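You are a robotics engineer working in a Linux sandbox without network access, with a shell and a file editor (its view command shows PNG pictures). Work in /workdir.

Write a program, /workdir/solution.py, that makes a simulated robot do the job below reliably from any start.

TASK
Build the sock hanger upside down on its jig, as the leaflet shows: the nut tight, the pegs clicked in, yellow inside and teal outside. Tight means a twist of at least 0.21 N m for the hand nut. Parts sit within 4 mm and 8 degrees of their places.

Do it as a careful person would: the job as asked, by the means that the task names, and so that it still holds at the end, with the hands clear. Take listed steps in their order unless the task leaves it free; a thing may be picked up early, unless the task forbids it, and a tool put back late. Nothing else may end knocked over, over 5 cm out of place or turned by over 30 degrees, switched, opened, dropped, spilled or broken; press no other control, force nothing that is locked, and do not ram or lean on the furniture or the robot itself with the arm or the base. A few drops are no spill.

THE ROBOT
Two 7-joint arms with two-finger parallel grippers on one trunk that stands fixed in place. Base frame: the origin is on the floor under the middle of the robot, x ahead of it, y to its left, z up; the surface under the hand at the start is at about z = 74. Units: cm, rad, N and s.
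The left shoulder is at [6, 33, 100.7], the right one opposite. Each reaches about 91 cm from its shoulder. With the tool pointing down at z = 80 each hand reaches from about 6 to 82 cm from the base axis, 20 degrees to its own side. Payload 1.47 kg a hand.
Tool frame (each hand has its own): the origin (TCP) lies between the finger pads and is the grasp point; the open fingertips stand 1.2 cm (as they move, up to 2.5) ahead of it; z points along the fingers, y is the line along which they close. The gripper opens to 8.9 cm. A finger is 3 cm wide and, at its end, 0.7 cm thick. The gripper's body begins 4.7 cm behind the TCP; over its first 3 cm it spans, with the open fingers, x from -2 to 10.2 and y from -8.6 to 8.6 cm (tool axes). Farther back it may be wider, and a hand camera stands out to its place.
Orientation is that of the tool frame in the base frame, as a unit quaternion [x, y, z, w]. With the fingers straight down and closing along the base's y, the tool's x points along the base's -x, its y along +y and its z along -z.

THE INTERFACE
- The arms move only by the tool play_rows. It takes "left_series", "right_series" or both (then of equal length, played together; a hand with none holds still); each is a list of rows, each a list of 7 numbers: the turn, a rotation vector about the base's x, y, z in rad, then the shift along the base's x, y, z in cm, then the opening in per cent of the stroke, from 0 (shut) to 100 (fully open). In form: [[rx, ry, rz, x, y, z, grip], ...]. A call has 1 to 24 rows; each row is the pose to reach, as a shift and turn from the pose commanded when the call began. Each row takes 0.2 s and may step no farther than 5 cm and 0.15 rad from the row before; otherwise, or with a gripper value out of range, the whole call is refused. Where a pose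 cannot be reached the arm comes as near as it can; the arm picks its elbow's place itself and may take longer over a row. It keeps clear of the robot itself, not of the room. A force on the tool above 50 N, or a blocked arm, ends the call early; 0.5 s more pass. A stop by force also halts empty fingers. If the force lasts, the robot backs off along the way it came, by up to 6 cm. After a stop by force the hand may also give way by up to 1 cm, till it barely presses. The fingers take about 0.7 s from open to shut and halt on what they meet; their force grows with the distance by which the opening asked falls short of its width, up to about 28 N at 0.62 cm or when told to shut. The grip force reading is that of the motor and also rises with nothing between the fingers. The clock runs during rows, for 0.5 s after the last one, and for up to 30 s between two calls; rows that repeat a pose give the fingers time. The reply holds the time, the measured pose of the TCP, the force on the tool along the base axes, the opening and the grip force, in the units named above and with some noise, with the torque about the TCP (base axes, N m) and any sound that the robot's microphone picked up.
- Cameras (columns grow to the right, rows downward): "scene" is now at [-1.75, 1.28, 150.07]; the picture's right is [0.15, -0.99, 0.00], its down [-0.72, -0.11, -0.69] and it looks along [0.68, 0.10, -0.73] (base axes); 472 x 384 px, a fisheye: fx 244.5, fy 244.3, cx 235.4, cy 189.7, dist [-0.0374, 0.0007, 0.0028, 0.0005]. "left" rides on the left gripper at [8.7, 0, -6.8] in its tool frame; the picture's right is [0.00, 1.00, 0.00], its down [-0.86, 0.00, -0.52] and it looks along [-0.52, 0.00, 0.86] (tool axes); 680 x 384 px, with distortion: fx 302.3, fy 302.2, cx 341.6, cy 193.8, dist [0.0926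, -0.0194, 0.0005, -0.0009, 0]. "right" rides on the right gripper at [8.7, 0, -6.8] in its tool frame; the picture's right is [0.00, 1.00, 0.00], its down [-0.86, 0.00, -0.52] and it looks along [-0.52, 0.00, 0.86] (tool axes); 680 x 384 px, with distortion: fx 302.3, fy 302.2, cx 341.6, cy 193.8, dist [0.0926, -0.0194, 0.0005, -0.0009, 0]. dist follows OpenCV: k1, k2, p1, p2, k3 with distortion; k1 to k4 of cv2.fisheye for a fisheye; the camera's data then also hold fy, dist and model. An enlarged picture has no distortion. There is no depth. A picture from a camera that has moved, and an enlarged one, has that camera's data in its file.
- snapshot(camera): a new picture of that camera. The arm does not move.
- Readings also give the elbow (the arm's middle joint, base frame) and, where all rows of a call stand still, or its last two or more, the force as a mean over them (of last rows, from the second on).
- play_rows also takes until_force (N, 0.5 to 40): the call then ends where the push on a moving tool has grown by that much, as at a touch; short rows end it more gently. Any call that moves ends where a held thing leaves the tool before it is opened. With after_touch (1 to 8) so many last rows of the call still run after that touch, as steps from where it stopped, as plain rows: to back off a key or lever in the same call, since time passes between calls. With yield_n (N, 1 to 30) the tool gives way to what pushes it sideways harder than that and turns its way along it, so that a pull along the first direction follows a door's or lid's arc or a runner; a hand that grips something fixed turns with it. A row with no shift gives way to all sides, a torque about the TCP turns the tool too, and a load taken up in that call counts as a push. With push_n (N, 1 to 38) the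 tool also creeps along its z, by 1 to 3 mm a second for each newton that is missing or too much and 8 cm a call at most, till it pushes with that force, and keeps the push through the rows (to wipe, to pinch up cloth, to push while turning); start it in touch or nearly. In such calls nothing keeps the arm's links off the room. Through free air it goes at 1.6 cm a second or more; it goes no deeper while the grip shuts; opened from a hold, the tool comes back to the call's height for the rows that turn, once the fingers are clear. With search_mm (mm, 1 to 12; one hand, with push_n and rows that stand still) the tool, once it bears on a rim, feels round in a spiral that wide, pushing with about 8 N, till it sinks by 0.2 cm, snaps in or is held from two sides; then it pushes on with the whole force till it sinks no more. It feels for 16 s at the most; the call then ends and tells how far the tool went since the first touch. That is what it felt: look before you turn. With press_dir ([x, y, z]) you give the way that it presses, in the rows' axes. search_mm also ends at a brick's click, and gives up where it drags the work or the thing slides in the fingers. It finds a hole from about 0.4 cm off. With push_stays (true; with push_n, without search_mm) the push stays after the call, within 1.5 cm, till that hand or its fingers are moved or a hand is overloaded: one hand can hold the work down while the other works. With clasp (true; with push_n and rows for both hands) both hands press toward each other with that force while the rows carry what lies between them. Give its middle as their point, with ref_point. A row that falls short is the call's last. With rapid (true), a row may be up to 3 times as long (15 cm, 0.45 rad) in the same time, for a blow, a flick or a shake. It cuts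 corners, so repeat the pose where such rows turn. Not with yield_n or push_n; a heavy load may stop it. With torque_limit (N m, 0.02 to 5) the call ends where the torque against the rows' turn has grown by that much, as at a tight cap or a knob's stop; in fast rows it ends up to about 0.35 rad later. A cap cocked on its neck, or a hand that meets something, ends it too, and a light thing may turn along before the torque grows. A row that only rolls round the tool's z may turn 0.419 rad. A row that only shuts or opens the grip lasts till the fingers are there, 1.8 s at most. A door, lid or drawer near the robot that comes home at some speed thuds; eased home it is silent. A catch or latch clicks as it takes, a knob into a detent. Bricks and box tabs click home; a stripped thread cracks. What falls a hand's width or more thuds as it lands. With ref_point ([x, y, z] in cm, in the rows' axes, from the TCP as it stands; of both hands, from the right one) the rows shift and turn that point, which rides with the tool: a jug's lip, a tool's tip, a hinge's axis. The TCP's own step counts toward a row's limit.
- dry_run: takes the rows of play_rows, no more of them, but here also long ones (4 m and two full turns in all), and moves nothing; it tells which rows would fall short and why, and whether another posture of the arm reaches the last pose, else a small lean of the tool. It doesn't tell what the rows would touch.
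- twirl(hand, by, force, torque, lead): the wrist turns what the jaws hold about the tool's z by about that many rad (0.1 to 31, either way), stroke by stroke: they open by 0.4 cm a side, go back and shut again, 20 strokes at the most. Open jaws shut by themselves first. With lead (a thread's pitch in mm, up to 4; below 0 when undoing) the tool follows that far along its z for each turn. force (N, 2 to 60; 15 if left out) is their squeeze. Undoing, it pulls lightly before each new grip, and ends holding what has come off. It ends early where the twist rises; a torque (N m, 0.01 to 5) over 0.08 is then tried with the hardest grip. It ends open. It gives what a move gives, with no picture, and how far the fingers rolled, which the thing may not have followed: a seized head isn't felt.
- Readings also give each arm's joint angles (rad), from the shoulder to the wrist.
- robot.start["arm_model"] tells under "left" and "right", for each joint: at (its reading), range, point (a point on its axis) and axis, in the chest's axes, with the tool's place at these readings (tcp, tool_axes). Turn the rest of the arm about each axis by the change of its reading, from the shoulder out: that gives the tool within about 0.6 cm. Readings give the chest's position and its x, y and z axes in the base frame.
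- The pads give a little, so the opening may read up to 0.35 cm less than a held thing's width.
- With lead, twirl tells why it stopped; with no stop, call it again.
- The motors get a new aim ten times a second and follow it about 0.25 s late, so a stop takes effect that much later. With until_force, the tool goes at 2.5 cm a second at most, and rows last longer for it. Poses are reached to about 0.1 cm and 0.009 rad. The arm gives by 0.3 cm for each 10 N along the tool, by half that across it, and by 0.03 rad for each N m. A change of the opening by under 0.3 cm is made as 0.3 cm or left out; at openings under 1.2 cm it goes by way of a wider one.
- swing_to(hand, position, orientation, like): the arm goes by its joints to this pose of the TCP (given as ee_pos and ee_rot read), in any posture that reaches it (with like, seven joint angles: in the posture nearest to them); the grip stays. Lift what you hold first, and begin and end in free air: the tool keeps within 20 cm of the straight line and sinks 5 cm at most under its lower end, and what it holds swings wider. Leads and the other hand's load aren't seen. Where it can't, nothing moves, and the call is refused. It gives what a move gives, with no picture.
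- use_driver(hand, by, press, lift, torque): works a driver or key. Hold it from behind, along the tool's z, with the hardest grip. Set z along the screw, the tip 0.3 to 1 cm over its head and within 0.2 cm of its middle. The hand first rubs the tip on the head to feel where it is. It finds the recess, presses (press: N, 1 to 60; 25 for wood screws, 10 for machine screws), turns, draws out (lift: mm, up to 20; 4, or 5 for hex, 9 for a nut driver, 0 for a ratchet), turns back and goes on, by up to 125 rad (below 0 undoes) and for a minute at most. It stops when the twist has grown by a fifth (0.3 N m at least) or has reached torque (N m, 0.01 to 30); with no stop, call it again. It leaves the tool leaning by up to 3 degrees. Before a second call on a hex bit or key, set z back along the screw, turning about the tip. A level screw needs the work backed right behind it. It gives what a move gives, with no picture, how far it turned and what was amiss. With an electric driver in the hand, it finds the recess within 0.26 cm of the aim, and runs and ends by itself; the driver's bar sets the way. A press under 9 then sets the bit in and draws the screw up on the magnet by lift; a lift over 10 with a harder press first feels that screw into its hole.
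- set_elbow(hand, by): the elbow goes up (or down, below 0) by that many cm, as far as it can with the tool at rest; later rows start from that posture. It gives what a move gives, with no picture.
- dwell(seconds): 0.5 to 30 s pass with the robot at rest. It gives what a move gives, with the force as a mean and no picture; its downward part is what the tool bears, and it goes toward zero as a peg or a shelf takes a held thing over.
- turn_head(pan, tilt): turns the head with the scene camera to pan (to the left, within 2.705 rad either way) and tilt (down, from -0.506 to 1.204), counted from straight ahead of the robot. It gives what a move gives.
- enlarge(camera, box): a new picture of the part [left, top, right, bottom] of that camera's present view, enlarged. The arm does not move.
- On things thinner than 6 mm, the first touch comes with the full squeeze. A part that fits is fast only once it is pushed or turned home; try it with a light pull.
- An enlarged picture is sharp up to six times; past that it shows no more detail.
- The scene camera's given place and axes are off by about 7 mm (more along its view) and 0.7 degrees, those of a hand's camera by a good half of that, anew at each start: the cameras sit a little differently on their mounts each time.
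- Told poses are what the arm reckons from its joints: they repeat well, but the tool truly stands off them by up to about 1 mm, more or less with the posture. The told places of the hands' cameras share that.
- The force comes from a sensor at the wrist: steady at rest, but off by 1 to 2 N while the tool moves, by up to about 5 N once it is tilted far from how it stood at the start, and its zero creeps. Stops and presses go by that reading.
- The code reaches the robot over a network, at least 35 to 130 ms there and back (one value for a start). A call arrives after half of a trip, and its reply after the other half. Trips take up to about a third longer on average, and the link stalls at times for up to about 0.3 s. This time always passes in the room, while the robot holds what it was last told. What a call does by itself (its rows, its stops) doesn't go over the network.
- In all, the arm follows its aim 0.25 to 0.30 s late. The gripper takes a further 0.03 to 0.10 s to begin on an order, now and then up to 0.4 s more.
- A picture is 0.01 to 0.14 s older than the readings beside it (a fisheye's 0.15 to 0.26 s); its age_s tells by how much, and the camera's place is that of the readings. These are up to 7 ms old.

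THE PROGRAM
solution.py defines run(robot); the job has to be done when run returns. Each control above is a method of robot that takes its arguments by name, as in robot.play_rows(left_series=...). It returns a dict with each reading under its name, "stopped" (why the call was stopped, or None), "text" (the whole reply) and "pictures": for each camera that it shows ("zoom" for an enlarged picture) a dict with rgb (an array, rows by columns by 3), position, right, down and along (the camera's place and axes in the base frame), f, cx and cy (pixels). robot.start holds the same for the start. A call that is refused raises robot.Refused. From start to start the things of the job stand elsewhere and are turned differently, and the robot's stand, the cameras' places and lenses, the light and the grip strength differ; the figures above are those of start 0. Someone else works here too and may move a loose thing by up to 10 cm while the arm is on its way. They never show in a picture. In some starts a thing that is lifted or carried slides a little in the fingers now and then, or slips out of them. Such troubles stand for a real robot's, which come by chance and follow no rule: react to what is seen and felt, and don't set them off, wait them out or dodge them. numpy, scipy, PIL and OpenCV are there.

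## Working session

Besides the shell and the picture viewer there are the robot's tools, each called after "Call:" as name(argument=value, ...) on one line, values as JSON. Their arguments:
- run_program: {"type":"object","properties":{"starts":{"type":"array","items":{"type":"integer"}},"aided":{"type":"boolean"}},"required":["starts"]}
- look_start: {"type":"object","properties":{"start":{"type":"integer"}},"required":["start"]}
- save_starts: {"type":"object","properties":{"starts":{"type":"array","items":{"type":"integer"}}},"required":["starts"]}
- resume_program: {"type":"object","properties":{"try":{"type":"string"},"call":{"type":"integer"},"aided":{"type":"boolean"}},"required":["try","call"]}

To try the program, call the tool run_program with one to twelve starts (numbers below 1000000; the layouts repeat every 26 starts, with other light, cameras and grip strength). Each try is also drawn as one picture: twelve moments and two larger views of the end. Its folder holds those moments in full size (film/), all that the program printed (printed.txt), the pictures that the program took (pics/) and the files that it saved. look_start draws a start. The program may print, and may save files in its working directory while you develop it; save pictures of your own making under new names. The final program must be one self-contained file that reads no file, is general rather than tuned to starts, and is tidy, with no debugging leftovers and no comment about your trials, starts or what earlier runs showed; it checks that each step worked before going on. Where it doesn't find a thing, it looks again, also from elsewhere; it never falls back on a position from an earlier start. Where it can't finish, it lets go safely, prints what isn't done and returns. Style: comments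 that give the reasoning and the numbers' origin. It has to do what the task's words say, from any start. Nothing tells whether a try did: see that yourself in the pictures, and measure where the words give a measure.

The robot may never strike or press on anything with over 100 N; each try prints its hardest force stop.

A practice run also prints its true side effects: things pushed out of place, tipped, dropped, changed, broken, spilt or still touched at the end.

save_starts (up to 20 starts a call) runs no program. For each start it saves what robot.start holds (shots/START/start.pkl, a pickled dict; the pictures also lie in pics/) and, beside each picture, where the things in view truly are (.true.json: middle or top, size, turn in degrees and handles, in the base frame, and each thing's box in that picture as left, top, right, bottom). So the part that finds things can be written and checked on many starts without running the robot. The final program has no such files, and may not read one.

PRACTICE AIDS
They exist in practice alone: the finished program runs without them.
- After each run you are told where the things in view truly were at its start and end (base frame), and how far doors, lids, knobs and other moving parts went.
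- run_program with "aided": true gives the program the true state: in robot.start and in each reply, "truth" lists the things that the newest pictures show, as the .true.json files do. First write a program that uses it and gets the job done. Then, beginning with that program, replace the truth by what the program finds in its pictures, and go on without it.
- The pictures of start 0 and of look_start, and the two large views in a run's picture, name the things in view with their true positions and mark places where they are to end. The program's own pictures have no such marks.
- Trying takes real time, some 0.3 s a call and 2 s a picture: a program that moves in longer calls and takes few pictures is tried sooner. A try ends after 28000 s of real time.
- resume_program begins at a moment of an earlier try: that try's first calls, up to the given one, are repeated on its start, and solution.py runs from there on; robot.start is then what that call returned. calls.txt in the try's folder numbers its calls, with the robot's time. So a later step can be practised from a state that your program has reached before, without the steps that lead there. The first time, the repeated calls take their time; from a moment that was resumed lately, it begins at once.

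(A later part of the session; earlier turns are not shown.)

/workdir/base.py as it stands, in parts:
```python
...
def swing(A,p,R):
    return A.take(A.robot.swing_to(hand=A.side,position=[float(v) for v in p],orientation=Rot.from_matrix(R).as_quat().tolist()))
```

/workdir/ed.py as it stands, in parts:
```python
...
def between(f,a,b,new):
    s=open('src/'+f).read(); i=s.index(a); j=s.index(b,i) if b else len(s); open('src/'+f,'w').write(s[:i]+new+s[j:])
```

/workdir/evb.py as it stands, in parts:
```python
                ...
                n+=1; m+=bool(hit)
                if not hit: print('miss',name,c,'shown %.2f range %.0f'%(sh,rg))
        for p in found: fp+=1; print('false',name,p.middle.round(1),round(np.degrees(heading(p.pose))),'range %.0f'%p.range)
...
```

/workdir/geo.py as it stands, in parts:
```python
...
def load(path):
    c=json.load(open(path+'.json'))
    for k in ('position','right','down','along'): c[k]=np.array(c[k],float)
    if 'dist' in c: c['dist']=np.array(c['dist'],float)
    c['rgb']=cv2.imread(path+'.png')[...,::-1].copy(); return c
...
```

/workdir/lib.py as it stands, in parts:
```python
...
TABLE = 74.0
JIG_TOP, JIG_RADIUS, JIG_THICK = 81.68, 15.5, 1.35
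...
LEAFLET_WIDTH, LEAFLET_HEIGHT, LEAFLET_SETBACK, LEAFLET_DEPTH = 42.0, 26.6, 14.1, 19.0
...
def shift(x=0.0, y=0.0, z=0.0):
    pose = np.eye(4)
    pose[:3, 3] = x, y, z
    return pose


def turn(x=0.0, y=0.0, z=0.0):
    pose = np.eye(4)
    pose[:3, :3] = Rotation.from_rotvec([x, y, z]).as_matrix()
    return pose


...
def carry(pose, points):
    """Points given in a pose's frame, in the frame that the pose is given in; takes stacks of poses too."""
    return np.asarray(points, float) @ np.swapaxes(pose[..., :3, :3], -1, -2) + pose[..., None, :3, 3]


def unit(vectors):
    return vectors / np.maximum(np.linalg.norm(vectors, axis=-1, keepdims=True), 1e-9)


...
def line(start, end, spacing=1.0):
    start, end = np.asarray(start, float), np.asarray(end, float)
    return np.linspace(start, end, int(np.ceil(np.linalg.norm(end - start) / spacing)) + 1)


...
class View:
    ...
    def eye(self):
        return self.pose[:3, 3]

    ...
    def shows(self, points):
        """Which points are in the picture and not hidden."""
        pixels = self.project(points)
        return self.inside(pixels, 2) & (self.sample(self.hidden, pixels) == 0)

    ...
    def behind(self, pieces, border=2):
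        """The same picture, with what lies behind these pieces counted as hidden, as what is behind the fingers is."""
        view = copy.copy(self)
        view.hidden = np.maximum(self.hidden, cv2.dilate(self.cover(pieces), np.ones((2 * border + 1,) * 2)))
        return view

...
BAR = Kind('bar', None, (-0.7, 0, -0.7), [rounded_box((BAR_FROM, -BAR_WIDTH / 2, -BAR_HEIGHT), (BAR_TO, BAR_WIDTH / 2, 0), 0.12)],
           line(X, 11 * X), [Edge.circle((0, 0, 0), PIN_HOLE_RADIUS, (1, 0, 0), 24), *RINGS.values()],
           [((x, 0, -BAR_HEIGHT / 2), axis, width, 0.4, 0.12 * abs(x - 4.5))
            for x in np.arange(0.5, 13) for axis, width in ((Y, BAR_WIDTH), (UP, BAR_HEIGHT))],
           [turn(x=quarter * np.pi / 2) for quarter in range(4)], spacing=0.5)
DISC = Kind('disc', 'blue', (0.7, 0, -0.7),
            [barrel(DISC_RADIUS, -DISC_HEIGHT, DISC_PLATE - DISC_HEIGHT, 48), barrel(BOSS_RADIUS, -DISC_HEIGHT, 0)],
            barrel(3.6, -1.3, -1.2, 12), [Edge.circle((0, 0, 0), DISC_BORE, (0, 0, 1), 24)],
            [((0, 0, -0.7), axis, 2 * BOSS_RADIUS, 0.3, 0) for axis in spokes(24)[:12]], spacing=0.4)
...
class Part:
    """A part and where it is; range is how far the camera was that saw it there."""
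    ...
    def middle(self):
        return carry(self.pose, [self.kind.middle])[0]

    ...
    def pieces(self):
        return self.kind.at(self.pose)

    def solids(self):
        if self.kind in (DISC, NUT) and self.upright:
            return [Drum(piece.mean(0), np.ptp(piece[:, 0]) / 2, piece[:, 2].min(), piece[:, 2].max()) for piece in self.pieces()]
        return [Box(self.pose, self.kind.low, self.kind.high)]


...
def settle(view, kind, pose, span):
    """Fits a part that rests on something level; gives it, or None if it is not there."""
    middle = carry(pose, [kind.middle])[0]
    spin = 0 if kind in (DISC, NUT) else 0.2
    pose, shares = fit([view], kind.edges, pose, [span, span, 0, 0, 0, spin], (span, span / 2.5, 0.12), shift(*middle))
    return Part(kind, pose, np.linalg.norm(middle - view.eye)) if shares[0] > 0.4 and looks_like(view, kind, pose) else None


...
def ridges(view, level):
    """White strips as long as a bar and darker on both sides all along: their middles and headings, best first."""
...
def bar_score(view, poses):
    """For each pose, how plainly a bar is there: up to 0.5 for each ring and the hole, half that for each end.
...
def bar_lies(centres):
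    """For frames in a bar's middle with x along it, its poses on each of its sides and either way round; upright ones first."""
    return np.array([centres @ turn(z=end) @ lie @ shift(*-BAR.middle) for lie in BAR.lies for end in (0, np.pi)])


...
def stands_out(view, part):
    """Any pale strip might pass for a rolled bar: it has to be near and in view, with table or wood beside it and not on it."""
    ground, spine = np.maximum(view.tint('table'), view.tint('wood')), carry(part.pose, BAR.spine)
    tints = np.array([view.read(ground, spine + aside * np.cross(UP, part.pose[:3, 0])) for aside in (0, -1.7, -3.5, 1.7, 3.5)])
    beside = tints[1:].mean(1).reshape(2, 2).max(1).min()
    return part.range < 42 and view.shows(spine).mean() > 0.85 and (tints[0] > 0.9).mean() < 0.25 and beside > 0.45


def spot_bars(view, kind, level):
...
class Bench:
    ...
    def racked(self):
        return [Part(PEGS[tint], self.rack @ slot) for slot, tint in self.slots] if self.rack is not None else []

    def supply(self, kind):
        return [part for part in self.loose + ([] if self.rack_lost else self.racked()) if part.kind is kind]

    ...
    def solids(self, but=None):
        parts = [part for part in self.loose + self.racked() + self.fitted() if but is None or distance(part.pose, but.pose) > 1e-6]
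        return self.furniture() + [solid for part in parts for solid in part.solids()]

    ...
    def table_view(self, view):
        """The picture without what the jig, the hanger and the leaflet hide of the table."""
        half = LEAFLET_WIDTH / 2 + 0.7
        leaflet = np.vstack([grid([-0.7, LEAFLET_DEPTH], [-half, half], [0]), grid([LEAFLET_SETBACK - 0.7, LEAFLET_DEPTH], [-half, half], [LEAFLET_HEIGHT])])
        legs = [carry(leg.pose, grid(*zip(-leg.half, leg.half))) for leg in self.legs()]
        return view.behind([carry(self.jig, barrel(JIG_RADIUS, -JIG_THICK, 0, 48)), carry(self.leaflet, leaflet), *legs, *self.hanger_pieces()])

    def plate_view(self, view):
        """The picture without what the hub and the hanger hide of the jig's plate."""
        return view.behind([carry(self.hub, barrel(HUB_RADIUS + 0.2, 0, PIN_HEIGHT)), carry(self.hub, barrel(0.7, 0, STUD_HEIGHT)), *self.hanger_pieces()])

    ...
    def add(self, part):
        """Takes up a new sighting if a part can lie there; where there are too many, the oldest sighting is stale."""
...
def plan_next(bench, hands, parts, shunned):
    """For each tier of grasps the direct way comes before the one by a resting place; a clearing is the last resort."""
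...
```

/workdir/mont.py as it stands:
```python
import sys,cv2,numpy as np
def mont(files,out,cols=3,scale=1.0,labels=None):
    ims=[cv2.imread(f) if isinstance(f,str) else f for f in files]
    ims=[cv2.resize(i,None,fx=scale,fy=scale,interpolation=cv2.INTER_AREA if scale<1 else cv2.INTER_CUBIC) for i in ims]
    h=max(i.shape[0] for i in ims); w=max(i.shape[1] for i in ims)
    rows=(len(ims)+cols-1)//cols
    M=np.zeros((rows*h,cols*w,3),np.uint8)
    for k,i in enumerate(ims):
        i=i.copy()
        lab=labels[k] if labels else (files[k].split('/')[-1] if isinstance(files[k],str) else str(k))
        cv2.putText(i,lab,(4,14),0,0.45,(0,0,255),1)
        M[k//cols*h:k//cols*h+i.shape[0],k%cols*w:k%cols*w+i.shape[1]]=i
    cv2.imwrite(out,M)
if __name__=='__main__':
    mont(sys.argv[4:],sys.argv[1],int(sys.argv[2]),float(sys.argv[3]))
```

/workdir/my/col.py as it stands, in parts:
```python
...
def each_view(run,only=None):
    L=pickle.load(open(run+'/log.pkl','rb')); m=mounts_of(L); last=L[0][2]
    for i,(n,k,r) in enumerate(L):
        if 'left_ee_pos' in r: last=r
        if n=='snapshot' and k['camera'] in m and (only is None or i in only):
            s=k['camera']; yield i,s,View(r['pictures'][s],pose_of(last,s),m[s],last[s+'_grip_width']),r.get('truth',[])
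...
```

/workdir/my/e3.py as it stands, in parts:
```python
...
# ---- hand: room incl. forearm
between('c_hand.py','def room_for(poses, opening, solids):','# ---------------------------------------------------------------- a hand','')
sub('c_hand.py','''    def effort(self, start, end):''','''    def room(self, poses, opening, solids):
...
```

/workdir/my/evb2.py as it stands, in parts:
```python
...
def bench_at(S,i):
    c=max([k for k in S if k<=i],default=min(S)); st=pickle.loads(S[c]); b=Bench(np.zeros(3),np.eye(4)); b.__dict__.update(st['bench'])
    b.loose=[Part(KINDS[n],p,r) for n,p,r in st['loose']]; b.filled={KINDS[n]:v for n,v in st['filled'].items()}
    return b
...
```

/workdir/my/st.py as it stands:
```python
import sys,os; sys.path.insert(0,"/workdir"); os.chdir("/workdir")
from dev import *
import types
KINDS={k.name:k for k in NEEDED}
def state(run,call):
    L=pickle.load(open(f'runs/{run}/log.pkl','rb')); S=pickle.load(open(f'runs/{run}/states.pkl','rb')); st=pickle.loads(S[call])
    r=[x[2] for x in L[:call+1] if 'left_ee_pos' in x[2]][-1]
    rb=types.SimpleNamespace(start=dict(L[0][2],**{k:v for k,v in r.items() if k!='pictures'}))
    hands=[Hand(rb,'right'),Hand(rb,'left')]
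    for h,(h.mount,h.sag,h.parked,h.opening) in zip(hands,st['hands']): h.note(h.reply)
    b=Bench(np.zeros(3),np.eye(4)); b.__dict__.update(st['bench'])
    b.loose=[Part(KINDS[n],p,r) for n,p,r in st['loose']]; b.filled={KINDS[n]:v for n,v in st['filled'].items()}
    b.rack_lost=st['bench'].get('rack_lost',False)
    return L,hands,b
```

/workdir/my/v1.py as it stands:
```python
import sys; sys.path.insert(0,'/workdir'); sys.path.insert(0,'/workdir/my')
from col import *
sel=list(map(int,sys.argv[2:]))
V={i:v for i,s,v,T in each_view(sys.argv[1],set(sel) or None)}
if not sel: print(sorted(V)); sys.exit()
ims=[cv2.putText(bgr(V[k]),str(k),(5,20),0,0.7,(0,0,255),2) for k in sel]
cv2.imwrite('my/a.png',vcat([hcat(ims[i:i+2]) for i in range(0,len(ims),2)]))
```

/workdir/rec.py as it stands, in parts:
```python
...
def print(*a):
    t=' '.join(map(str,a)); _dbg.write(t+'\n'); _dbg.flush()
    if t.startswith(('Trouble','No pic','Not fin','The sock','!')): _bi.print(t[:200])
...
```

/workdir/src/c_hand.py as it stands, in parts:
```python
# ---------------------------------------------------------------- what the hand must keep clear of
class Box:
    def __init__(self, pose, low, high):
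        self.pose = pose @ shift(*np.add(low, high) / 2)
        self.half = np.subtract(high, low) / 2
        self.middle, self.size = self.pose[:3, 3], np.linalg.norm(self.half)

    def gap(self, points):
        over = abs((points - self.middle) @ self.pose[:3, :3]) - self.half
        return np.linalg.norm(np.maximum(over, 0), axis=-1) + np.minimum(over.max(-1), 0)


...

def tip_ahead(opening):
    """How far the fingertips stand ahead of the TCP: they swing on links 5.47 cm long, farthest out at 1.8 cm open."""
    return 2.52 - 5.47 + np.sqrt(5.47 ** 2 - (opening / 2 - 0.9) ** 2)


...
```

```bash
cd /workdir && cat > my/p1.py <<'E'
from st import *
import cProfile,pstats,time,lib
L,hands,b=state(sys.argv[1],int(sys.argv[2])); kind=KINDS[sys.argv[3]]
pt=lib.plan_transfer; depth=[0]
def w(bench,hands,parts,targets,tier,*a):
    t=time.time(); depth[0]+=1; r=pt(bench,hands,parts,targets,tier,*a); depth[0]-=1
    if depth[0]==0: print(len(parts),len(targets),np.round(tier,2),r is not None,'%.1f'%(time.time()-t),flush=True)
    return r
lib.plan_transfer=w
print([p.middle.round(1) for p in b.supply(kind)], b.jig[:3,3])
pr=cProfile.Profile(); pr.enable(); P=lib.plan_next(b,hands,b.supply(kind),()); pr.disable()
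pstats.Stats(pr).sort_stats('cumtime').print_stats(12)
E
cat dev.py | head -20; timeout 550 python3 my/p1.py 032_start134 506 'teal peg' 2>&1 | cut -c1-150
```

```text
import pickle, numpy as np, cv2
from lib import *
from mont import mont
def pose_of(r,side):
    p=shift(*r[side+'_ee_pos']); p[:3,:3]=Rotation.from_quat(r[side+'_ee_rot']).as_matrix(); return p
def views_of(path,mounts=None):
    """list of (call index, side, kind, View)"""
    L=pickle.load(open(path,'rb')); out=[]; last=L[0][2]
    for i,(n,k,r) in enumerate(L):
        if isinstance(r,dict) and 'left_ee_pos' in r: last=r
        if n in('snapshot','enlarge'):
            side=k['camera']; key=side if n=='snapshot' else 'zoom'
            if side=='scene': out.append((i,side,key,View(r['pictures'][key]))); continue
            out.append((i,side,key,View(r['pictures'][key],pose_of(last,side),(mounts or {}).get(side,CAMERA_MOUNT),last[side+'_grip_width'])))
    return L,out
def bgr(v): return np.ascontiguousarray(np.clip(v.rgb,0,255).astype(np.uint8)[...,::-1])
def dots(im,px,col=(0,0,255),s=1,r=1):
    for p in np.reshape(px,(-1,2)):
        if abs(p).max()<5000: cv2.circle(im,(int(round((p[0]+.5)*s*16-8)),int(round((p[1]+.5)*s*16-8))),int(r*16),col,-1,cv2.LINE_AA,4)
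    return im
[array([ 42.3, -16.4,  78.4])] [45.828 -1.061 81.68 ]
1 12 [2. 0. 0.] False 0.2
1 108 [2. 0. 0.] False 0.2
1 12 [4. 0. 0.] False 0.5
1 108 [4. 0. 0.] False 0.5
1 12 [6. 0. 0.] False 1.0
1 108 [6. 0. 0.] False 1.0
1 12 [inf  0.  0.] False 8.5
1 108 [inf  0.  0.] False 9.6
1 158 [inf  0.  0.] False 1.7
1 12 [  inf  0.   -0.05] False 6.7
1 108 [  inf  0.   -0.05] False 7.4
1 158 [  inf  0.   -0.05] False 1.7
1 12 [ inf 0.   0.05] False 9.9
1 108 [ inf 0.   0.05] False 10.5
1 158 [ inf 0.   0.05] False 1.1
1 12 [  inf -0.05  0.  ] False 8.6
1 108 [  inf -0.05  0.  ] True 2.2
         25673880 function calls (25673827 primitive calls) in 71.533 seconds

   Ordered by: cumulative time
   List reduced from 247 to 12 due to restriction <12>

   ncalls  tottime  percall  cumtime  percall filename:lineno(function)
        1    0.000    0.000   71.534   71.534 /workdir/lib.py:1521(plan_next)
    18/17    0.005    0.000   71.255    4.191 /workdir/my/p1.py:5(w)
    18/17    0.047    0.003   71.244    4.191 /workdir/lib.py:1478(plan_transfer)
    39457   14.825    0.000   63.750    0.002 /workdir/lib.py:377(clearance)
     7341    0.705    0.000   59.703    0.008 /workdir/lib.py:1436(way_out)
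  1217440   33.854    0.000   33.854    0.000 {method 'reduce' of 'numpy.ufunc' objects}
    10969    0.484    0.000   26.797    0.002 /workdir/lib.py:504(room)
   256286    4.658    0.000   17.764    0.000 /workdir/lib.py:347(gap)
   343911    0.172    0.000   14.892    0.000 {method 'sum' of 'numpy.ndarray' objects}
   352518    0.163    0.000   12.296    0.000 {method 'max' of 'numpy.ndarray' objects}
```

```bash
cd /workdir && cp -r src my/src_032 && cat ed.py && python3 - <<'E'
from ed import *
between('c_hand.py','class Box:','def tip_ahead','''def beyond(over):
    """The gap to a solid from how far points lie beyond its faces; as in all solids' gap, each point is a column."""
    return np.sqrt(np.square(np.maximum(over, 0)).sum(0)) + np.minimum(over.max(0), 0)


class Box:
    def __init__(self, pose, low, high):
        self.pose = pose @ shift(*np.add(low, high) / 2)
        self.half = np.subtract(high, low) / 2
        self.middle, self.extent = self.pose[:3, 3], abs(self.pose[:3, :3]) @ self.half

    def gap(self, points):
        return beyond(abs(self.pose[:3, :3].T @ (points - self.middle[:, None])) - self.half[:, None])


class Easel(Box):
    """The leaflet: a box with its front cut back along the printed face."""

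    def __init__(self, pose):
        super().__init__(pose, (0, -LEAFLET_WIDTH / 2, 0), (LEAFLET_DEPTH, LEAFLET_WIDTH / 2, LEAFLET_HEIGHT))
        self.foot, self.normal = pose[:3, 3], pose[:3, :3] @ unit(np.array([-LEAFLET_HEIGHT, 0, LEAFLET_SETBACK]))

    def gap(self, points):
        """It topples at a touch and its place is known less well than the jig's, so it counts 0.5 cm larger."""
        return np.maximum(super().gap(points), self.normal @ (points - self.foot[:, None])) - 0.5


class Drum:
    """An upright cylinder."""

    def __init__(self, centre, radius, low, high):
        self.middle, self.extent = np.array([centre[0], centre[1], (low + high) / 2]), np.array([radius, radius, (high - low) / 2])

    def gap(self, points):
        x, y, z = points - self.middle[:, None]
        return beyond(np.array([np.sqrt(x * x + y * y) - self.extent[0], abs(z) - self.extent[2]]))


def clearance(points, solids, most=5.0):
    """For each point, the gap to the nearest solid, or to the table, which fingertips may come 0.15 cm nearer to."""
    columns = points.reshape(-1, 3).T.copy()
    gap = np.minimum(columns[2] - TABLE + 0.15, most)
    middles, extents = np.reshape([(solid.middle, solid.extent + most + 0.5) for solid in solids], (-1, 2, 3)).swapaxes(0, 1)
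    for k in np.flatnonzero(((middles - extents < columns.max(1)) & (middles + extents > columns.min(1))).all(1)):
        close = np.flatnonzero((abs(columns - middles[k, :, None]) < extents[k, :, None]).all(0))
        gap[close] = np.minimum(gap[close], solids[k].gap(columns[:, close]))
    return gap.reshape(points.shape[:-1])


''')
E
./build.sh rec.py; grep -n '\.half\|\.size\|\.gap(' src/*.py | grep -v c_hand; timeout 550 python3 my/p1.py 032_start134 506 'teal peg' 2>&1 | cut -c1-150 | tail -22
```

```text
def sub(f,a,b,n=1):
    s=open('src/'+f).read(); assert s.count(a)>=1,(f,a); assert n==0 or s.count(a)==n,(f,a,s.count(a)); open('src/'+f,'w').write(s.replace(a,b))
def between(f,a,b,new):
    s=open('src/'+f).read(); i=s.index(a); j=s.index(b,i) if b else len(s); open('src/'+f,'w').write(s[:i]+new+s[j:])
src/g_bench.py:76:        legs = [carry(leg.pose, grid(*zip(-leg.half, leg.half))) for leg in self.legs()]
1 12 [  inf -0.05  0.  ] False 3.1
1 108 [  inf -0.05  0.  ] True 0.8
         13316513 function calls (13316460 primitive calls) in 26.274 seconds

   Ordered by: cumulative time
   List reduced from 253 to 12 due to restriction <12>

   ncalls  tottime  percall  cumtime  percall filename:lineno(function)
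        1    0.000    0.000   26.275   26.275 /workdir/lib.py:1523(plan_next)
    18/17    0.005    0.000   26.155    1.539 /workdir/my/p1.py:5(w)
    18/17    0.045    0.003   26.143    1.538 /workdir/lib.py:1480(plan_transfer)
     7341    0.654    0.000   22.568    0.003 /workdir/lib.py:1438(way_out)
    39457    7.891    0.000   18.867    0.000 /workdir/lib.py:379(clearance)
    10969    0.467    0.000    8.946    0.001 /workdir/lib.py:506(room)
   225973    2.051    0.000    5.149    0.000 /workdir/lib.py:352(gap)
   280472    2.216    0.000    3.587    0.000 /workdir/lib.py:341(beyond)
     3806    0.028    0.000    2.710    0.001 /workdir/lib.py:502(slack)
  1159328    2.631    0.000    2.631    0.000 {method 'reduce' of 'numpy.ufunc' objects}
     3806    0.036    0.000    2.000    0.001 /workdir/lib.py:497(stretch)
       18    0.028    0.002    1.908    0.106 /workdir/lib.py:1469(open_grasps)
```

```bash
cd /workdir && cat my/col.py my/evb2.py; ls runs | tail -22 | tr '\n' ' '; python3 - <<'E'
import pickle
L=pickle.load(open('runs/031_start106/log.pkl','rb'))
for n,k,r in L[60:120]:
    if n=='snapshot' and k['camera']!='scene':
        print([t for t in r['truth'] if 'arm' in t['name']][:3]); break
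E
```

```text
import sys,glob; sys.path.insert(0,'/workdir')
from dev import *
def parts_of(T):
    P=[]
    for t in T:
        p=shift(*t['centre'])@turn(z=np.radians(t['yaw']))
        if t.get('tilt',0)>3: continue
        if 'arm' in t['name']: P.append(Part(BAR,p@shift(-6.2,0,.7)))
        elif 'disc' in t['name']: P.append(Part(DISC,p@shift(z=.8)))
        elif 'nut' in t['name']: P.append(Part(NUT,p@shift(z=.7)))
        elif 'swivel' in t['name']: P.append(Part(PEGS[t['name'].split()[0]],p@shift(z=-3.6)))
    return P
def mounts_of(L):
    """by the calibration pictures in the log"""
    m={}; last=L[0][2]
    for n,k,r in L:
        if 'left_ee_pos' in r: last=r
        if n=='snapshot' and k['camera']!='scene' and k['camera'] not in m and last[k['camera']+'_grip_width']>8.7:
            class R:
                start=dict(L[0][2],**{x:y for x,y in last.items() if x!='pictures'})
                def snapshot(s,camera): return r
            h=Hand(R(),k['camera'])
            if h.calibrate(): m[k['camera']]=h.mount
    return m
def each_view(run,only=None):
    L=pickle.load(open(run+'/log.pkl','rb')); m=mounts_of(L); last=L[0][2]
    for i,(n,k,r) in enumerate(L):
        if 'left_ee_pos' in r: last=r
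        if n=='snapshot' and k['camera'] in m and (only is None or i in only):
            s=k['camera']; yield i,s,View(r['pictures'][s],pose_of(last,s),m[s],last[s+'_grip_width']),r.get('truth',[])
if __name__=='__main__':
    D={}
    for run in sorted(glob.glob('runs/023*'))+['runs/019_start1','runs/019_start3']:
        S=pickle.load(open(run+'/states.pkl','rb')); jig=pickle.loads(list(S.values())[0])['bench']['jig'] if S else None
        for i,s,v,T in each_view(run):
            P=parts_of(T)
            def put(name,pts,vv):
                ok=vv.shows(pts)
                if ok.sum()>=4: D.setdefault(name,[]).append((run[5:],i,np.array([v.read(c,pts[ok]) for c in v.logs]).T))
            for p in P:
                if np.linalg.norm(p.middle-v.eye)>45 or p.kind is BAR: continue
                if sum(q.kind in PEGS.values() for q in P)>=8 and p.kind in PEGS.values(): continue
                hid=[x for q in P if q is not p and (q.kind in PEGS.values() or q.kind is NUT) for x in q.pieces()]
                if jig is not None and p.middle[2]<81: hid.append(carry(jig,barrel(JIG_RADIUS,-JIG_THICK,0,48)))
                put(p.kind.tint,carry(p.pose,p.kind.face),v.behind(hid))
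            if jig is not None and len(P)<8:
                put('wood',carry(jig,np.vstack([r*spokes(24) for r in (6,9,12,14.5)])),v.behind([x for q in P if q.middle[2]>81 for x in q.pieces()],5))
    pickle.dump(D,open('my/col.pkl','wb'))
    for k,v in D.items(): print(k,len(v))
import sys,glob; sys.path.insert(0,'/workdir'); sys.path.insert(0,'/workdir/my')
from col import *
KINDS={k.name:k for k in NEEDED}
def bench_at(S,i):
    c=max([k for k in S if k<=i],default=min(S)); st=pickle.loads(S[c]); b=Bench(np.zeros(3),np.eye(4)); b.__dict__.update(st['bench'])
    b.loose=[Part(KINDS[n],p,r) for n,p,r in st['loose']]; b.filled={KINDS[n]:v for n,v in st['filled'].items()}
    return b
if __name__=='__main__':
  for run in sys.argv[1:]:
    S=pickle.load(open(run+'/states.pkl','rb')); n=0; ok=0
    for i,s,v,T in each_view(run):
        b=bench_at(S,i)
        if v.hidden is None or b.filled[DISC] and i%3: continue
        true=[t for t in T if 'arm' in t['name']]
        for lev,vv in ((TABLE,b.table_view(v).behind([q for p in b.racked() for q in p.pieces()])),(JIG_TOP,b.plate_view(v))):
            if v.eye[2]<lev+4: continue
            for p in spot_bars(vv,BAR,lev):
                away=np.linalg.norm((p.middle-b.jig[:3,3])[:2])
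                if away>(JIG_RADIUS if lev>TABLE else 62) or clearance(p.middle[None],b.furniture())[0]<0.2: continue
                t=min(true,key=lambda t:np.linalg.norm(p.middle-t['centre']),default=None); d=np.linalg.norm(p.middle-t['centre']) if t else 99
                if p.upright and d<1.5 and t.get('tilt',0)<10: ok+=1
                elif not p.upright or d<1.5: print(run[5:],i,'lev',lev,'roll %.0f'%np.degrees(np.arccos(p.pose[2,2].clip(-1,1))),p.middle.round(1),'hd %.0f'%np.degrees(heading(p.pose)),'range %.0f'%p.range,'d %.1f'%d,t and (t['centre'],t['yaw'],t.get('tilt')),flush=True)
        n+=1
    print(run,n,'views',ok,'upright ok',flush=True)
026_start109 026_start116 027_start106 027_start107 027_start110 027_start112 027_start117 027_start118 027_start119 027_start122 027_start123 027_start124 027_start127 027_start128 028_start106 029_start5 029_start6 030_start106 030_start112 031_start106 031_start112 032_start134 [{'name': 'hanger arm', 'centre': [68.6, 8.5, 82.4], 'size': [13.7, 1.2, 1.4], 'yaw': 31.0, 'tilt': 0, 'foot_top_z': [81.7, 83.1]}, {'name': 'hanger arm', 'centre': [65.7, 26.0, 74.6], 'size': [13.7, 1.2, 1.4], 'yaw': 24.0, 'tilt': 90, 'foot_top_z': [74.0, 75.2]}, {'name': 'hanger arm', 'centre': [59.0, 20.8, 74.7], 'size': [13.7, 1.2, 1.4], 'yaw': 175.0, 'tilt': 0, 'foot_top_z': [74.0, 75.4]}]
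```

```bash
cd /workdir && cat > my/evb3.py <<'E'
from evb2 import *
import lib
def cases(runs):
  for run in runs:
    S=pickle.load(open(run+'/states.pkl','rb'))
    for i,s,v,T in each_view(run):
        b=bench_at(S,i)
        if b.filled[DISC]: break
        true=[t for t in T if 'arm' in t['name']]
        seated=[t for t in true if abs(np.linalg.norm(np.subtract(t['centre'],b.jig[:3,3])[:2])-8.9)<0.35 and t['tilt']<3 and abs(t['centre'][2]-82.4)<.15]
        b.filled[BAR]=set()
        if seated:
            hd=[np.arctan2(*(np.subtract(t['centre'],b.jig[:3,3]))[1::-1]) for t in seated]
            b.hub=b.jig@turn(z=hd[0]); b.filled[BAR]={int(round((h-hd[0])/(np.pi/3)))%6 for h in hd}; b.swing[:]=0
        yield run,i,v,b,[t for t in true if t not in seated]
def spine(t): return carry(shift(*t['centre'])@turn(z=np.radians(t['yaw'])),line(-6*X,6*X))
if __name__=='__main__':
  tot={}
  for run,i,v,b,loose in cases(sys.argv[1:]):
    for lev,vv in ((TABLE,b.table_view(v).behind([q for p in b.racked() for q in p.pieces()])),(JIG_TOP,b.plate_view(v))):
        mine=[t for t in loose if (t['centre'][2]>80)==(lev>80)]
        vis=[t for t in mine if vv.shows(spine(t)).mean()>0.6 and np.linalg.norm(t['centre']-v.eye)<42]
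        if v.eye[2]<lev+4 or not vis: continue
        P=spot_bars(vv,BAR,lev)
        for t in vis:
            hit=[p for p in P if np.linalg.norm(p.middle-t['centre'])<1.5]
            key=(lev>80,t['tilt']>10); tot.setdefault(key,[0,0]); tot[key][0]+=1; tot[key][1]+=bool(hit)
            if hit or t['tilt']<3 and lev<80: continue
            R=ridges(vv,lev)[:16]; rr=[(p,a) for p,a in R if np.linalg.norm(spine(t)[:,:2]-p[:2],axis=1).min()<1.0]
            lies=bar_lies(shift(*t['centre'])@turn(z=np.radians(t['yaw']))); sc=bar_score(vv,lies); p=Part(BAR,lies[sc.argmax()],np.linalg.norm(t['centre']-v.eye))
            print(run[5:],i,t['centre'],t['yaw'],t['tilt'],'shown %.2f range %.0f'%(vv.shows(spine(t)).mean(),p.range),'ridge',len(rr),'score %.2f'%sc.max(),'settle',settle(vv,BAR,p.pose,.45) is not None,'out',stands_out(vv,p),flush=True)
  print(tot)
E
cd my; (python3 evb3.py ../runs/031_start106 > e1.txt 2>&1 & python3 evb3.py ../runs/031_start112 > e2.txt 2>&1; wait); cut -c8- e1.txt | head -40; tail -1 e1.txt; cut -c8- e2.txt | awk 'NR%2' | head -45; tail -1 e2.txt
```

```text
start106 38 [68.6, 8.3, 85.3] 30.0 3 shown 0.92 range 15 ridge 0 score 0.15 settle False out True
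start106 54 [55.9, 11.7, 82.3] -54.0 90 shown 0.77 range 41 ridge 2 score 0.61 settle True out False
start106 57 [55.9, 11.7, 82.3] -54.0 90 shown 0.77 range 26 ridge 2 score 0.65 settle True out False
start106 59 [55.9, 11.7, 82.3] -54.0 90 shown 0.69 range 34 ridge 2 score 1.62 settle True out False
start106 63 [65.7, 26.0, 74.6] 24.0 90 shown 1.00 range 41 ridge 2 score 1.37 settle True out True
start106 63 [55.9, 11.7, 82.3] -54.0 90 shown 0.62 range 34 ridge 3 score 0.15 settle False out False
start106 92 [55.9, 11.7, 82.3] -54.0 90 shown 0.77 range 28 ridge 2 score 0.60 settle True out False
start106 94 [65.7, 26.0, 74.6] 24.0 90 shown 1.00 range 36 ridge 1 score 1.84 settle True out True
start106 98 [65.7, 26.0, 74.6] 24.0 90 shown 1.00 range 39 ridge 2 score 1.15 settle True out True
start106 98 [55.9, 11.7, 82.3] -54.0 90 shown 0.77 range 32 ridge 1 score 0.65 settle True out False
start106 106 [55.9, 11.7, 82.3] -54.0 90 shown 0.77 range 36 ridge 2 score 0.15 settle False out False
start106 115 [65.7, 26.0, 74.6] 24.0 90 shown 0.69 range 40 ridge 2 score 0.15 settle True out False
start106 117 [65.7, 26.0, 74.6] 24.0 90 shown 1.00 range 37 ridge 1 score 1.14 settle True out True
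start106 117 [55.9, 11.7, 82.3] -54.0 90 shown 0.77 range 41 ridge 1 score 1.05 settle True out False
start106 132 [65.7, 26.0, 74.6] 24.0 90 shown 1.00 range 20 ridge 4 score 0.86 settle True out True
start106 142 [61.8, -4.9, 85.4] -86.0 2 shown 0.92 range 15 ridge 0 score 0.31 settle True out True
start106 159 [55.9, 11.7, 82.3] -55.0 90 shown 0.85 range 41 ridge 2 score 0.61 settle True out False
start106 169 [65.7, 26.0, 74.6] 24.0 90 shown 1.00 range 42 ridge 1 score 1.10 settle True out True
start106 196 [65.7, 26.0, 74.6] 24.0 90 shown 0.62 range 41 ridge 1 score 0.65 settle True out False
start106 203 [55.9, 11.7, 82.3] -55.0 90 shown 0.77 range 28 ridge 2 score 0.59 settle True out False
start106 205 [65.7, 26.0, 74.6] 24.0 90 shown 1.00 range 36 ridge 2 score 1.62 settle True out True
start106 209 [65.7, 26.0, 74.6] 24.0 90 shown 1.00 range 39 ridge 3 score 1.13 settle True out True
start106 209 [55.9, 11.7, 82.3] -55.0 90 shown 0.77 range 32 ridge 1 score 0.65 settle True out False
start106 217 [55.9, 11.7, 82.3] -55.0 90 shown 0.77 range 36 ridge 2 score 0.15 settle False out False
start106 219 [55.9, 11.7, 82.3] -55.0 90 shown 0.77 range 26 ridge 2 score 0.63 settle True out False
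start106 229 [65.7, 26.0, 74.6] 24.0 90 shown 0.69 range 40 ridge 2 score 0.15 settle True out False
start106 231 [55.9, 11.7, 82.3] -55.0 90 shown 0.77 range 41 ridge 1 score 1.04 settle True out False
start106 251 [69.1, -0.1, 85.6] -28.0 1 shown 0.62 range 13 ridge 1 score 0.65 settle True out False
start106 267 [55.9, 11.7, 82.3] -55.0 90 shown 0.77 range 41 ridge 2 score 0.61 settle True out False
start106 271 [55.9, 11.7, 82.3] -55.0 90 shown 0.85 range 14 ridge 2 score 0.59 settle True out False
start106 278 [48.6, 3.5, 85.6] 2.0 152 shown 0.85 range 10 ridge 0 score 0.15 settle False out False
start106 284 [48.8, 2.1, 82.3] -3.0 90 shown 0.77 range 17 ridge 1 score 1.56 settle True out False
start106 300 [67.9, 24.0, 74.7] -57.0 180 shown 0.62 range 30 ridge 1 score 1.13 settle True out False
start106 300 [54.4, 14.3, 85.3] -58.0 2 shown 1.00 range 15 ridge 1 score 1.45 settle True out True
start106 300 [48.8, 2.1, 82.3] -3.0 90 shown 0.85 range 20 ridge 2 score 0.64 settle True out True
start106 305 [67.9, 24.0, 74.7] -57.0 180 shown 0.69 range 33 ridge 1 score 1.14 settle True out False
start106 305 [48.8, 2.1, 82.3] -3.0 90 shown 0.77 range 22 ridge 1 score 0.52 settle False out False
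start106 307 [67.9, 24.0, 74.7] -57.0 180 shown 1.00 range 29 ridge 1 score 1.14 settle True out True
start106 314 [53.7, -0.6, 85.4] -148.0 3 shown 0.77 range 14 ridge 0 score 0.50 settle False out False
start106 320 [53.5, -0.9, 85.7] -147.0 1 shown 0.77 range 14 ridge 0 score 0.50 settle False out False
{(False, False): [63, 61], (True, False): [21, 8], (True, True): [31, 1], (False, True): [32, 16]}
start112 37 [61.1, -14.9, 85.8] -90.0 0 shown 1.00 range 14 ridge 0 score 1.12 settle True out False
start112 83 [70.1, 15.8, 74.6] 67.0 90 shown 1.00 range 34 ridge 1 score 1.15 settle True out True
start112 97 [70.1, 15.8, 74.6] 67.0 90 shown 1.00 range 35 ridge 1 score 1.09 settle True out True
start112 112 [59.5, 28.4, 74.6] 90.0 90 shown 1.00 range 39 ridge 0 score 0.70 settle True out False
start112 119 [70.1, 15.8, 74.6] 67.0 90 shown 0.69 range 36 ridge 3 score 0.15 settle False out False
start112 130 [70.1, 15.8, 74.6] 67.0 90 shown 1.00 range 36 ridge 2 score 1.36 settle True out True
start112 158 [70.1, 15.8, 74.6] 67.0 90 shown 0.77 range 17 ridge 1 score 1.64 settle True out False
start112 174 [59.5, 28.4, 74.6] 90.0 90 shown 0.77 range 14 ridge 1 score 0.54 settle True out False
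start112 176 [70.0, 15.8, 74.6] 67.0 90 shown 0.77 range 14 ridge 1 score 0.65 settle True out False
start112 189 [59.5, 28.4, 74.6] 90.0 90 shown 1.00 range 33 ridge 2 score 1.08 settle True out True
start112 191 [59.5, 28.4, 74.6] 90.0 90 shown 1.00 range 34 ridge 2 score 0.85 settle True out False
start112 207 [59.5, 28.4, 74.6] 90.0 90 shown 0.77 range 40 ridge 1 score 0.54 settle False out False
start112 219 [62.4, 17.9, 74.6] 72.0 90 shown 0.77 range 14 ridge 1 score 0.61 settle True out False
start112 227 [54.3, 5.8, 85.5] 123.0 150 shown 0.62 range 10 ridge 0 score 0.15 settle False out False
start112 236 [59.5, 28.4, 74.6] 90.0 90 shown 0.85 range 15 ridge 1 score 0.63 settle True out True
start112 244 [53.2, 4.6, 82.4] 139.0 180 shown 0.77 range 14 ridge 1 score 0.15 settle False out False
start112 249 [53.3, 4.5, 82.4] 139.0 180 shown 0.77 range 14 ridge 1 score 0.15 settle False out False
start112 254 [53.2, 4.4, 82.4] 139.0 180 shown 0.77 range 14 ridge 1 score 0.64 settle False out False
start112 259 [53.2, 4.4, 82.4] 138.0 180 shown 0.77 range 14 ridge 3 score 0.15 settle False out False
start112 264 [53.2, 4.4, 82.4] 138.0 180 shown 0.77 range 14 ridge 0 score 0.65 settle False out False
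start112 279 [53.2, 4.2, 82.4] 138.0 180 shown 0.85 range 25 ridge 1 score 0.39 settle False out False
start112 281 [53.2, 4.2, 82.4] 138.0 180 shown 1.00 range 32 ridge 2 score 0.43 settle False out False
start112 292 [53.2, 4.2, 82.4] 138.0 180 shown 0.85 range 21 ridge 3 score 0.65 settle True out False
start112 299 [54.8, 6.0, 82.4] -44.0 180 shown 1.00 range 21 ridge 1 score 1.09 settle True out True
start112 313 [54.8, 6.0, 82.4] -44.0 180 shown 1.00 range 22 ridge 1 score 0.98 settle True out True
start112 315 [54.8, 6.0, 82.4] -44.0 180 shown 0.77 range 13 ridge 1 score 1.15 settle True out False
start112 322 [47.9, -6.1, 85.8] 1.0 119 shown 0.77 range 8 ridge 0 score 0.62 settle False out False
start112 330 [47.8, -5.7, 82.3] 1.0 90 shown 1.00 range 29 ridge 1 score 0.60 settle True out True
start112 332 [51.4, 3.2, 82.4] 138.0 180 shown 1.00 range 29 ridge 2 score 0.53 settle False out False
start112 352 [51.4, 3.2, 82.4] 138.0 180 shown 1.00 range 42 ridge 1 score 1.04 settle True out False
start112 365 [51.4, 3.2, 82.4] 138.0 180 shown 1.00 range 32 ridge 1 score 1.09 settle True out True
start112 412 [67.5, 5.4, 85.6] -120.0 119 shown 0.62 range 16 ridge 0 score 0.60 settle False out False
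start112 422 [67.0, 5.6, 82.3] -119.0 90 shown 0.85 range 14 ridge 1 score 0.15 settle False out False
start112 438 [68.5, 20.5, 74.6] 159.0 90 shown 1.00 range 35 ridge 1 score 0.55 settle False out False
start112 449 [68.7, -1.6, 85.6] 30.0 0 shown 0.69 range 13 ridge 2 score 1.19 settle True out False
start112 462 [68.5, 20.5, 74.6] 159.0 90 shown 0.92 range 14 ridge 2 score 0.40 settle False out True
start112 470 [68.5, 20.5, 74.6] 159.0 90 shown 0.85 range 14 ridge 2 score 0.06 settle False out True
start112 559 [54.3, 5.5, 85.7] 121.0 119 shown 0.62 range 10 ridge 0 score 0.15 settle False out False
start112 568 [53.9, 5.2, 82.3] 120.0 90 shown 1.00 range 25 ridge 2 score 1.28 settle True out False
start112 582 [47.8, -5.7, 82.3] 1.0 90 shown 0.69 range 28 ridge 1 score 0.64 settle True out False
start112 584 [53.9, 5.2, 82.3] 120.0 90 shown 0.77 range 14 ridge 2 score 0.15 settle False out False
start112 586 [53.9, 5.2, 82.3] 120.0 90 shown 1.00 range 29 ridge 1 score 0.65 settle True out True
start112 590 [47.8, -5.7, 82.3] 1.0 90 shown 0.77 range 14 ridge 3 score 0.65 settle True out False
start112 594 [47.8, -5.7, 82.3] 1.0 90 shown 0.77 range 14 ridge 2 score 0.65 settle True out False
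start112 602 [49.3, -6.2, 85.7] -180.0 151 shown 0.69 range 9 ridge 2 score 0.15 settle False out False
{(False, False): [50, 48], (True, False): [4, 0], (False, True): [45, 15], (True, True): [97, 19]}
```

```bash
cd /workdir && python3 my/v1.py runs/031_start106 57 59 94 132 271 307 && cp my/a.png my/b.png && python3 my/v1.py runs/031_start112 281 586 462 568
```

```text
(no output)
```

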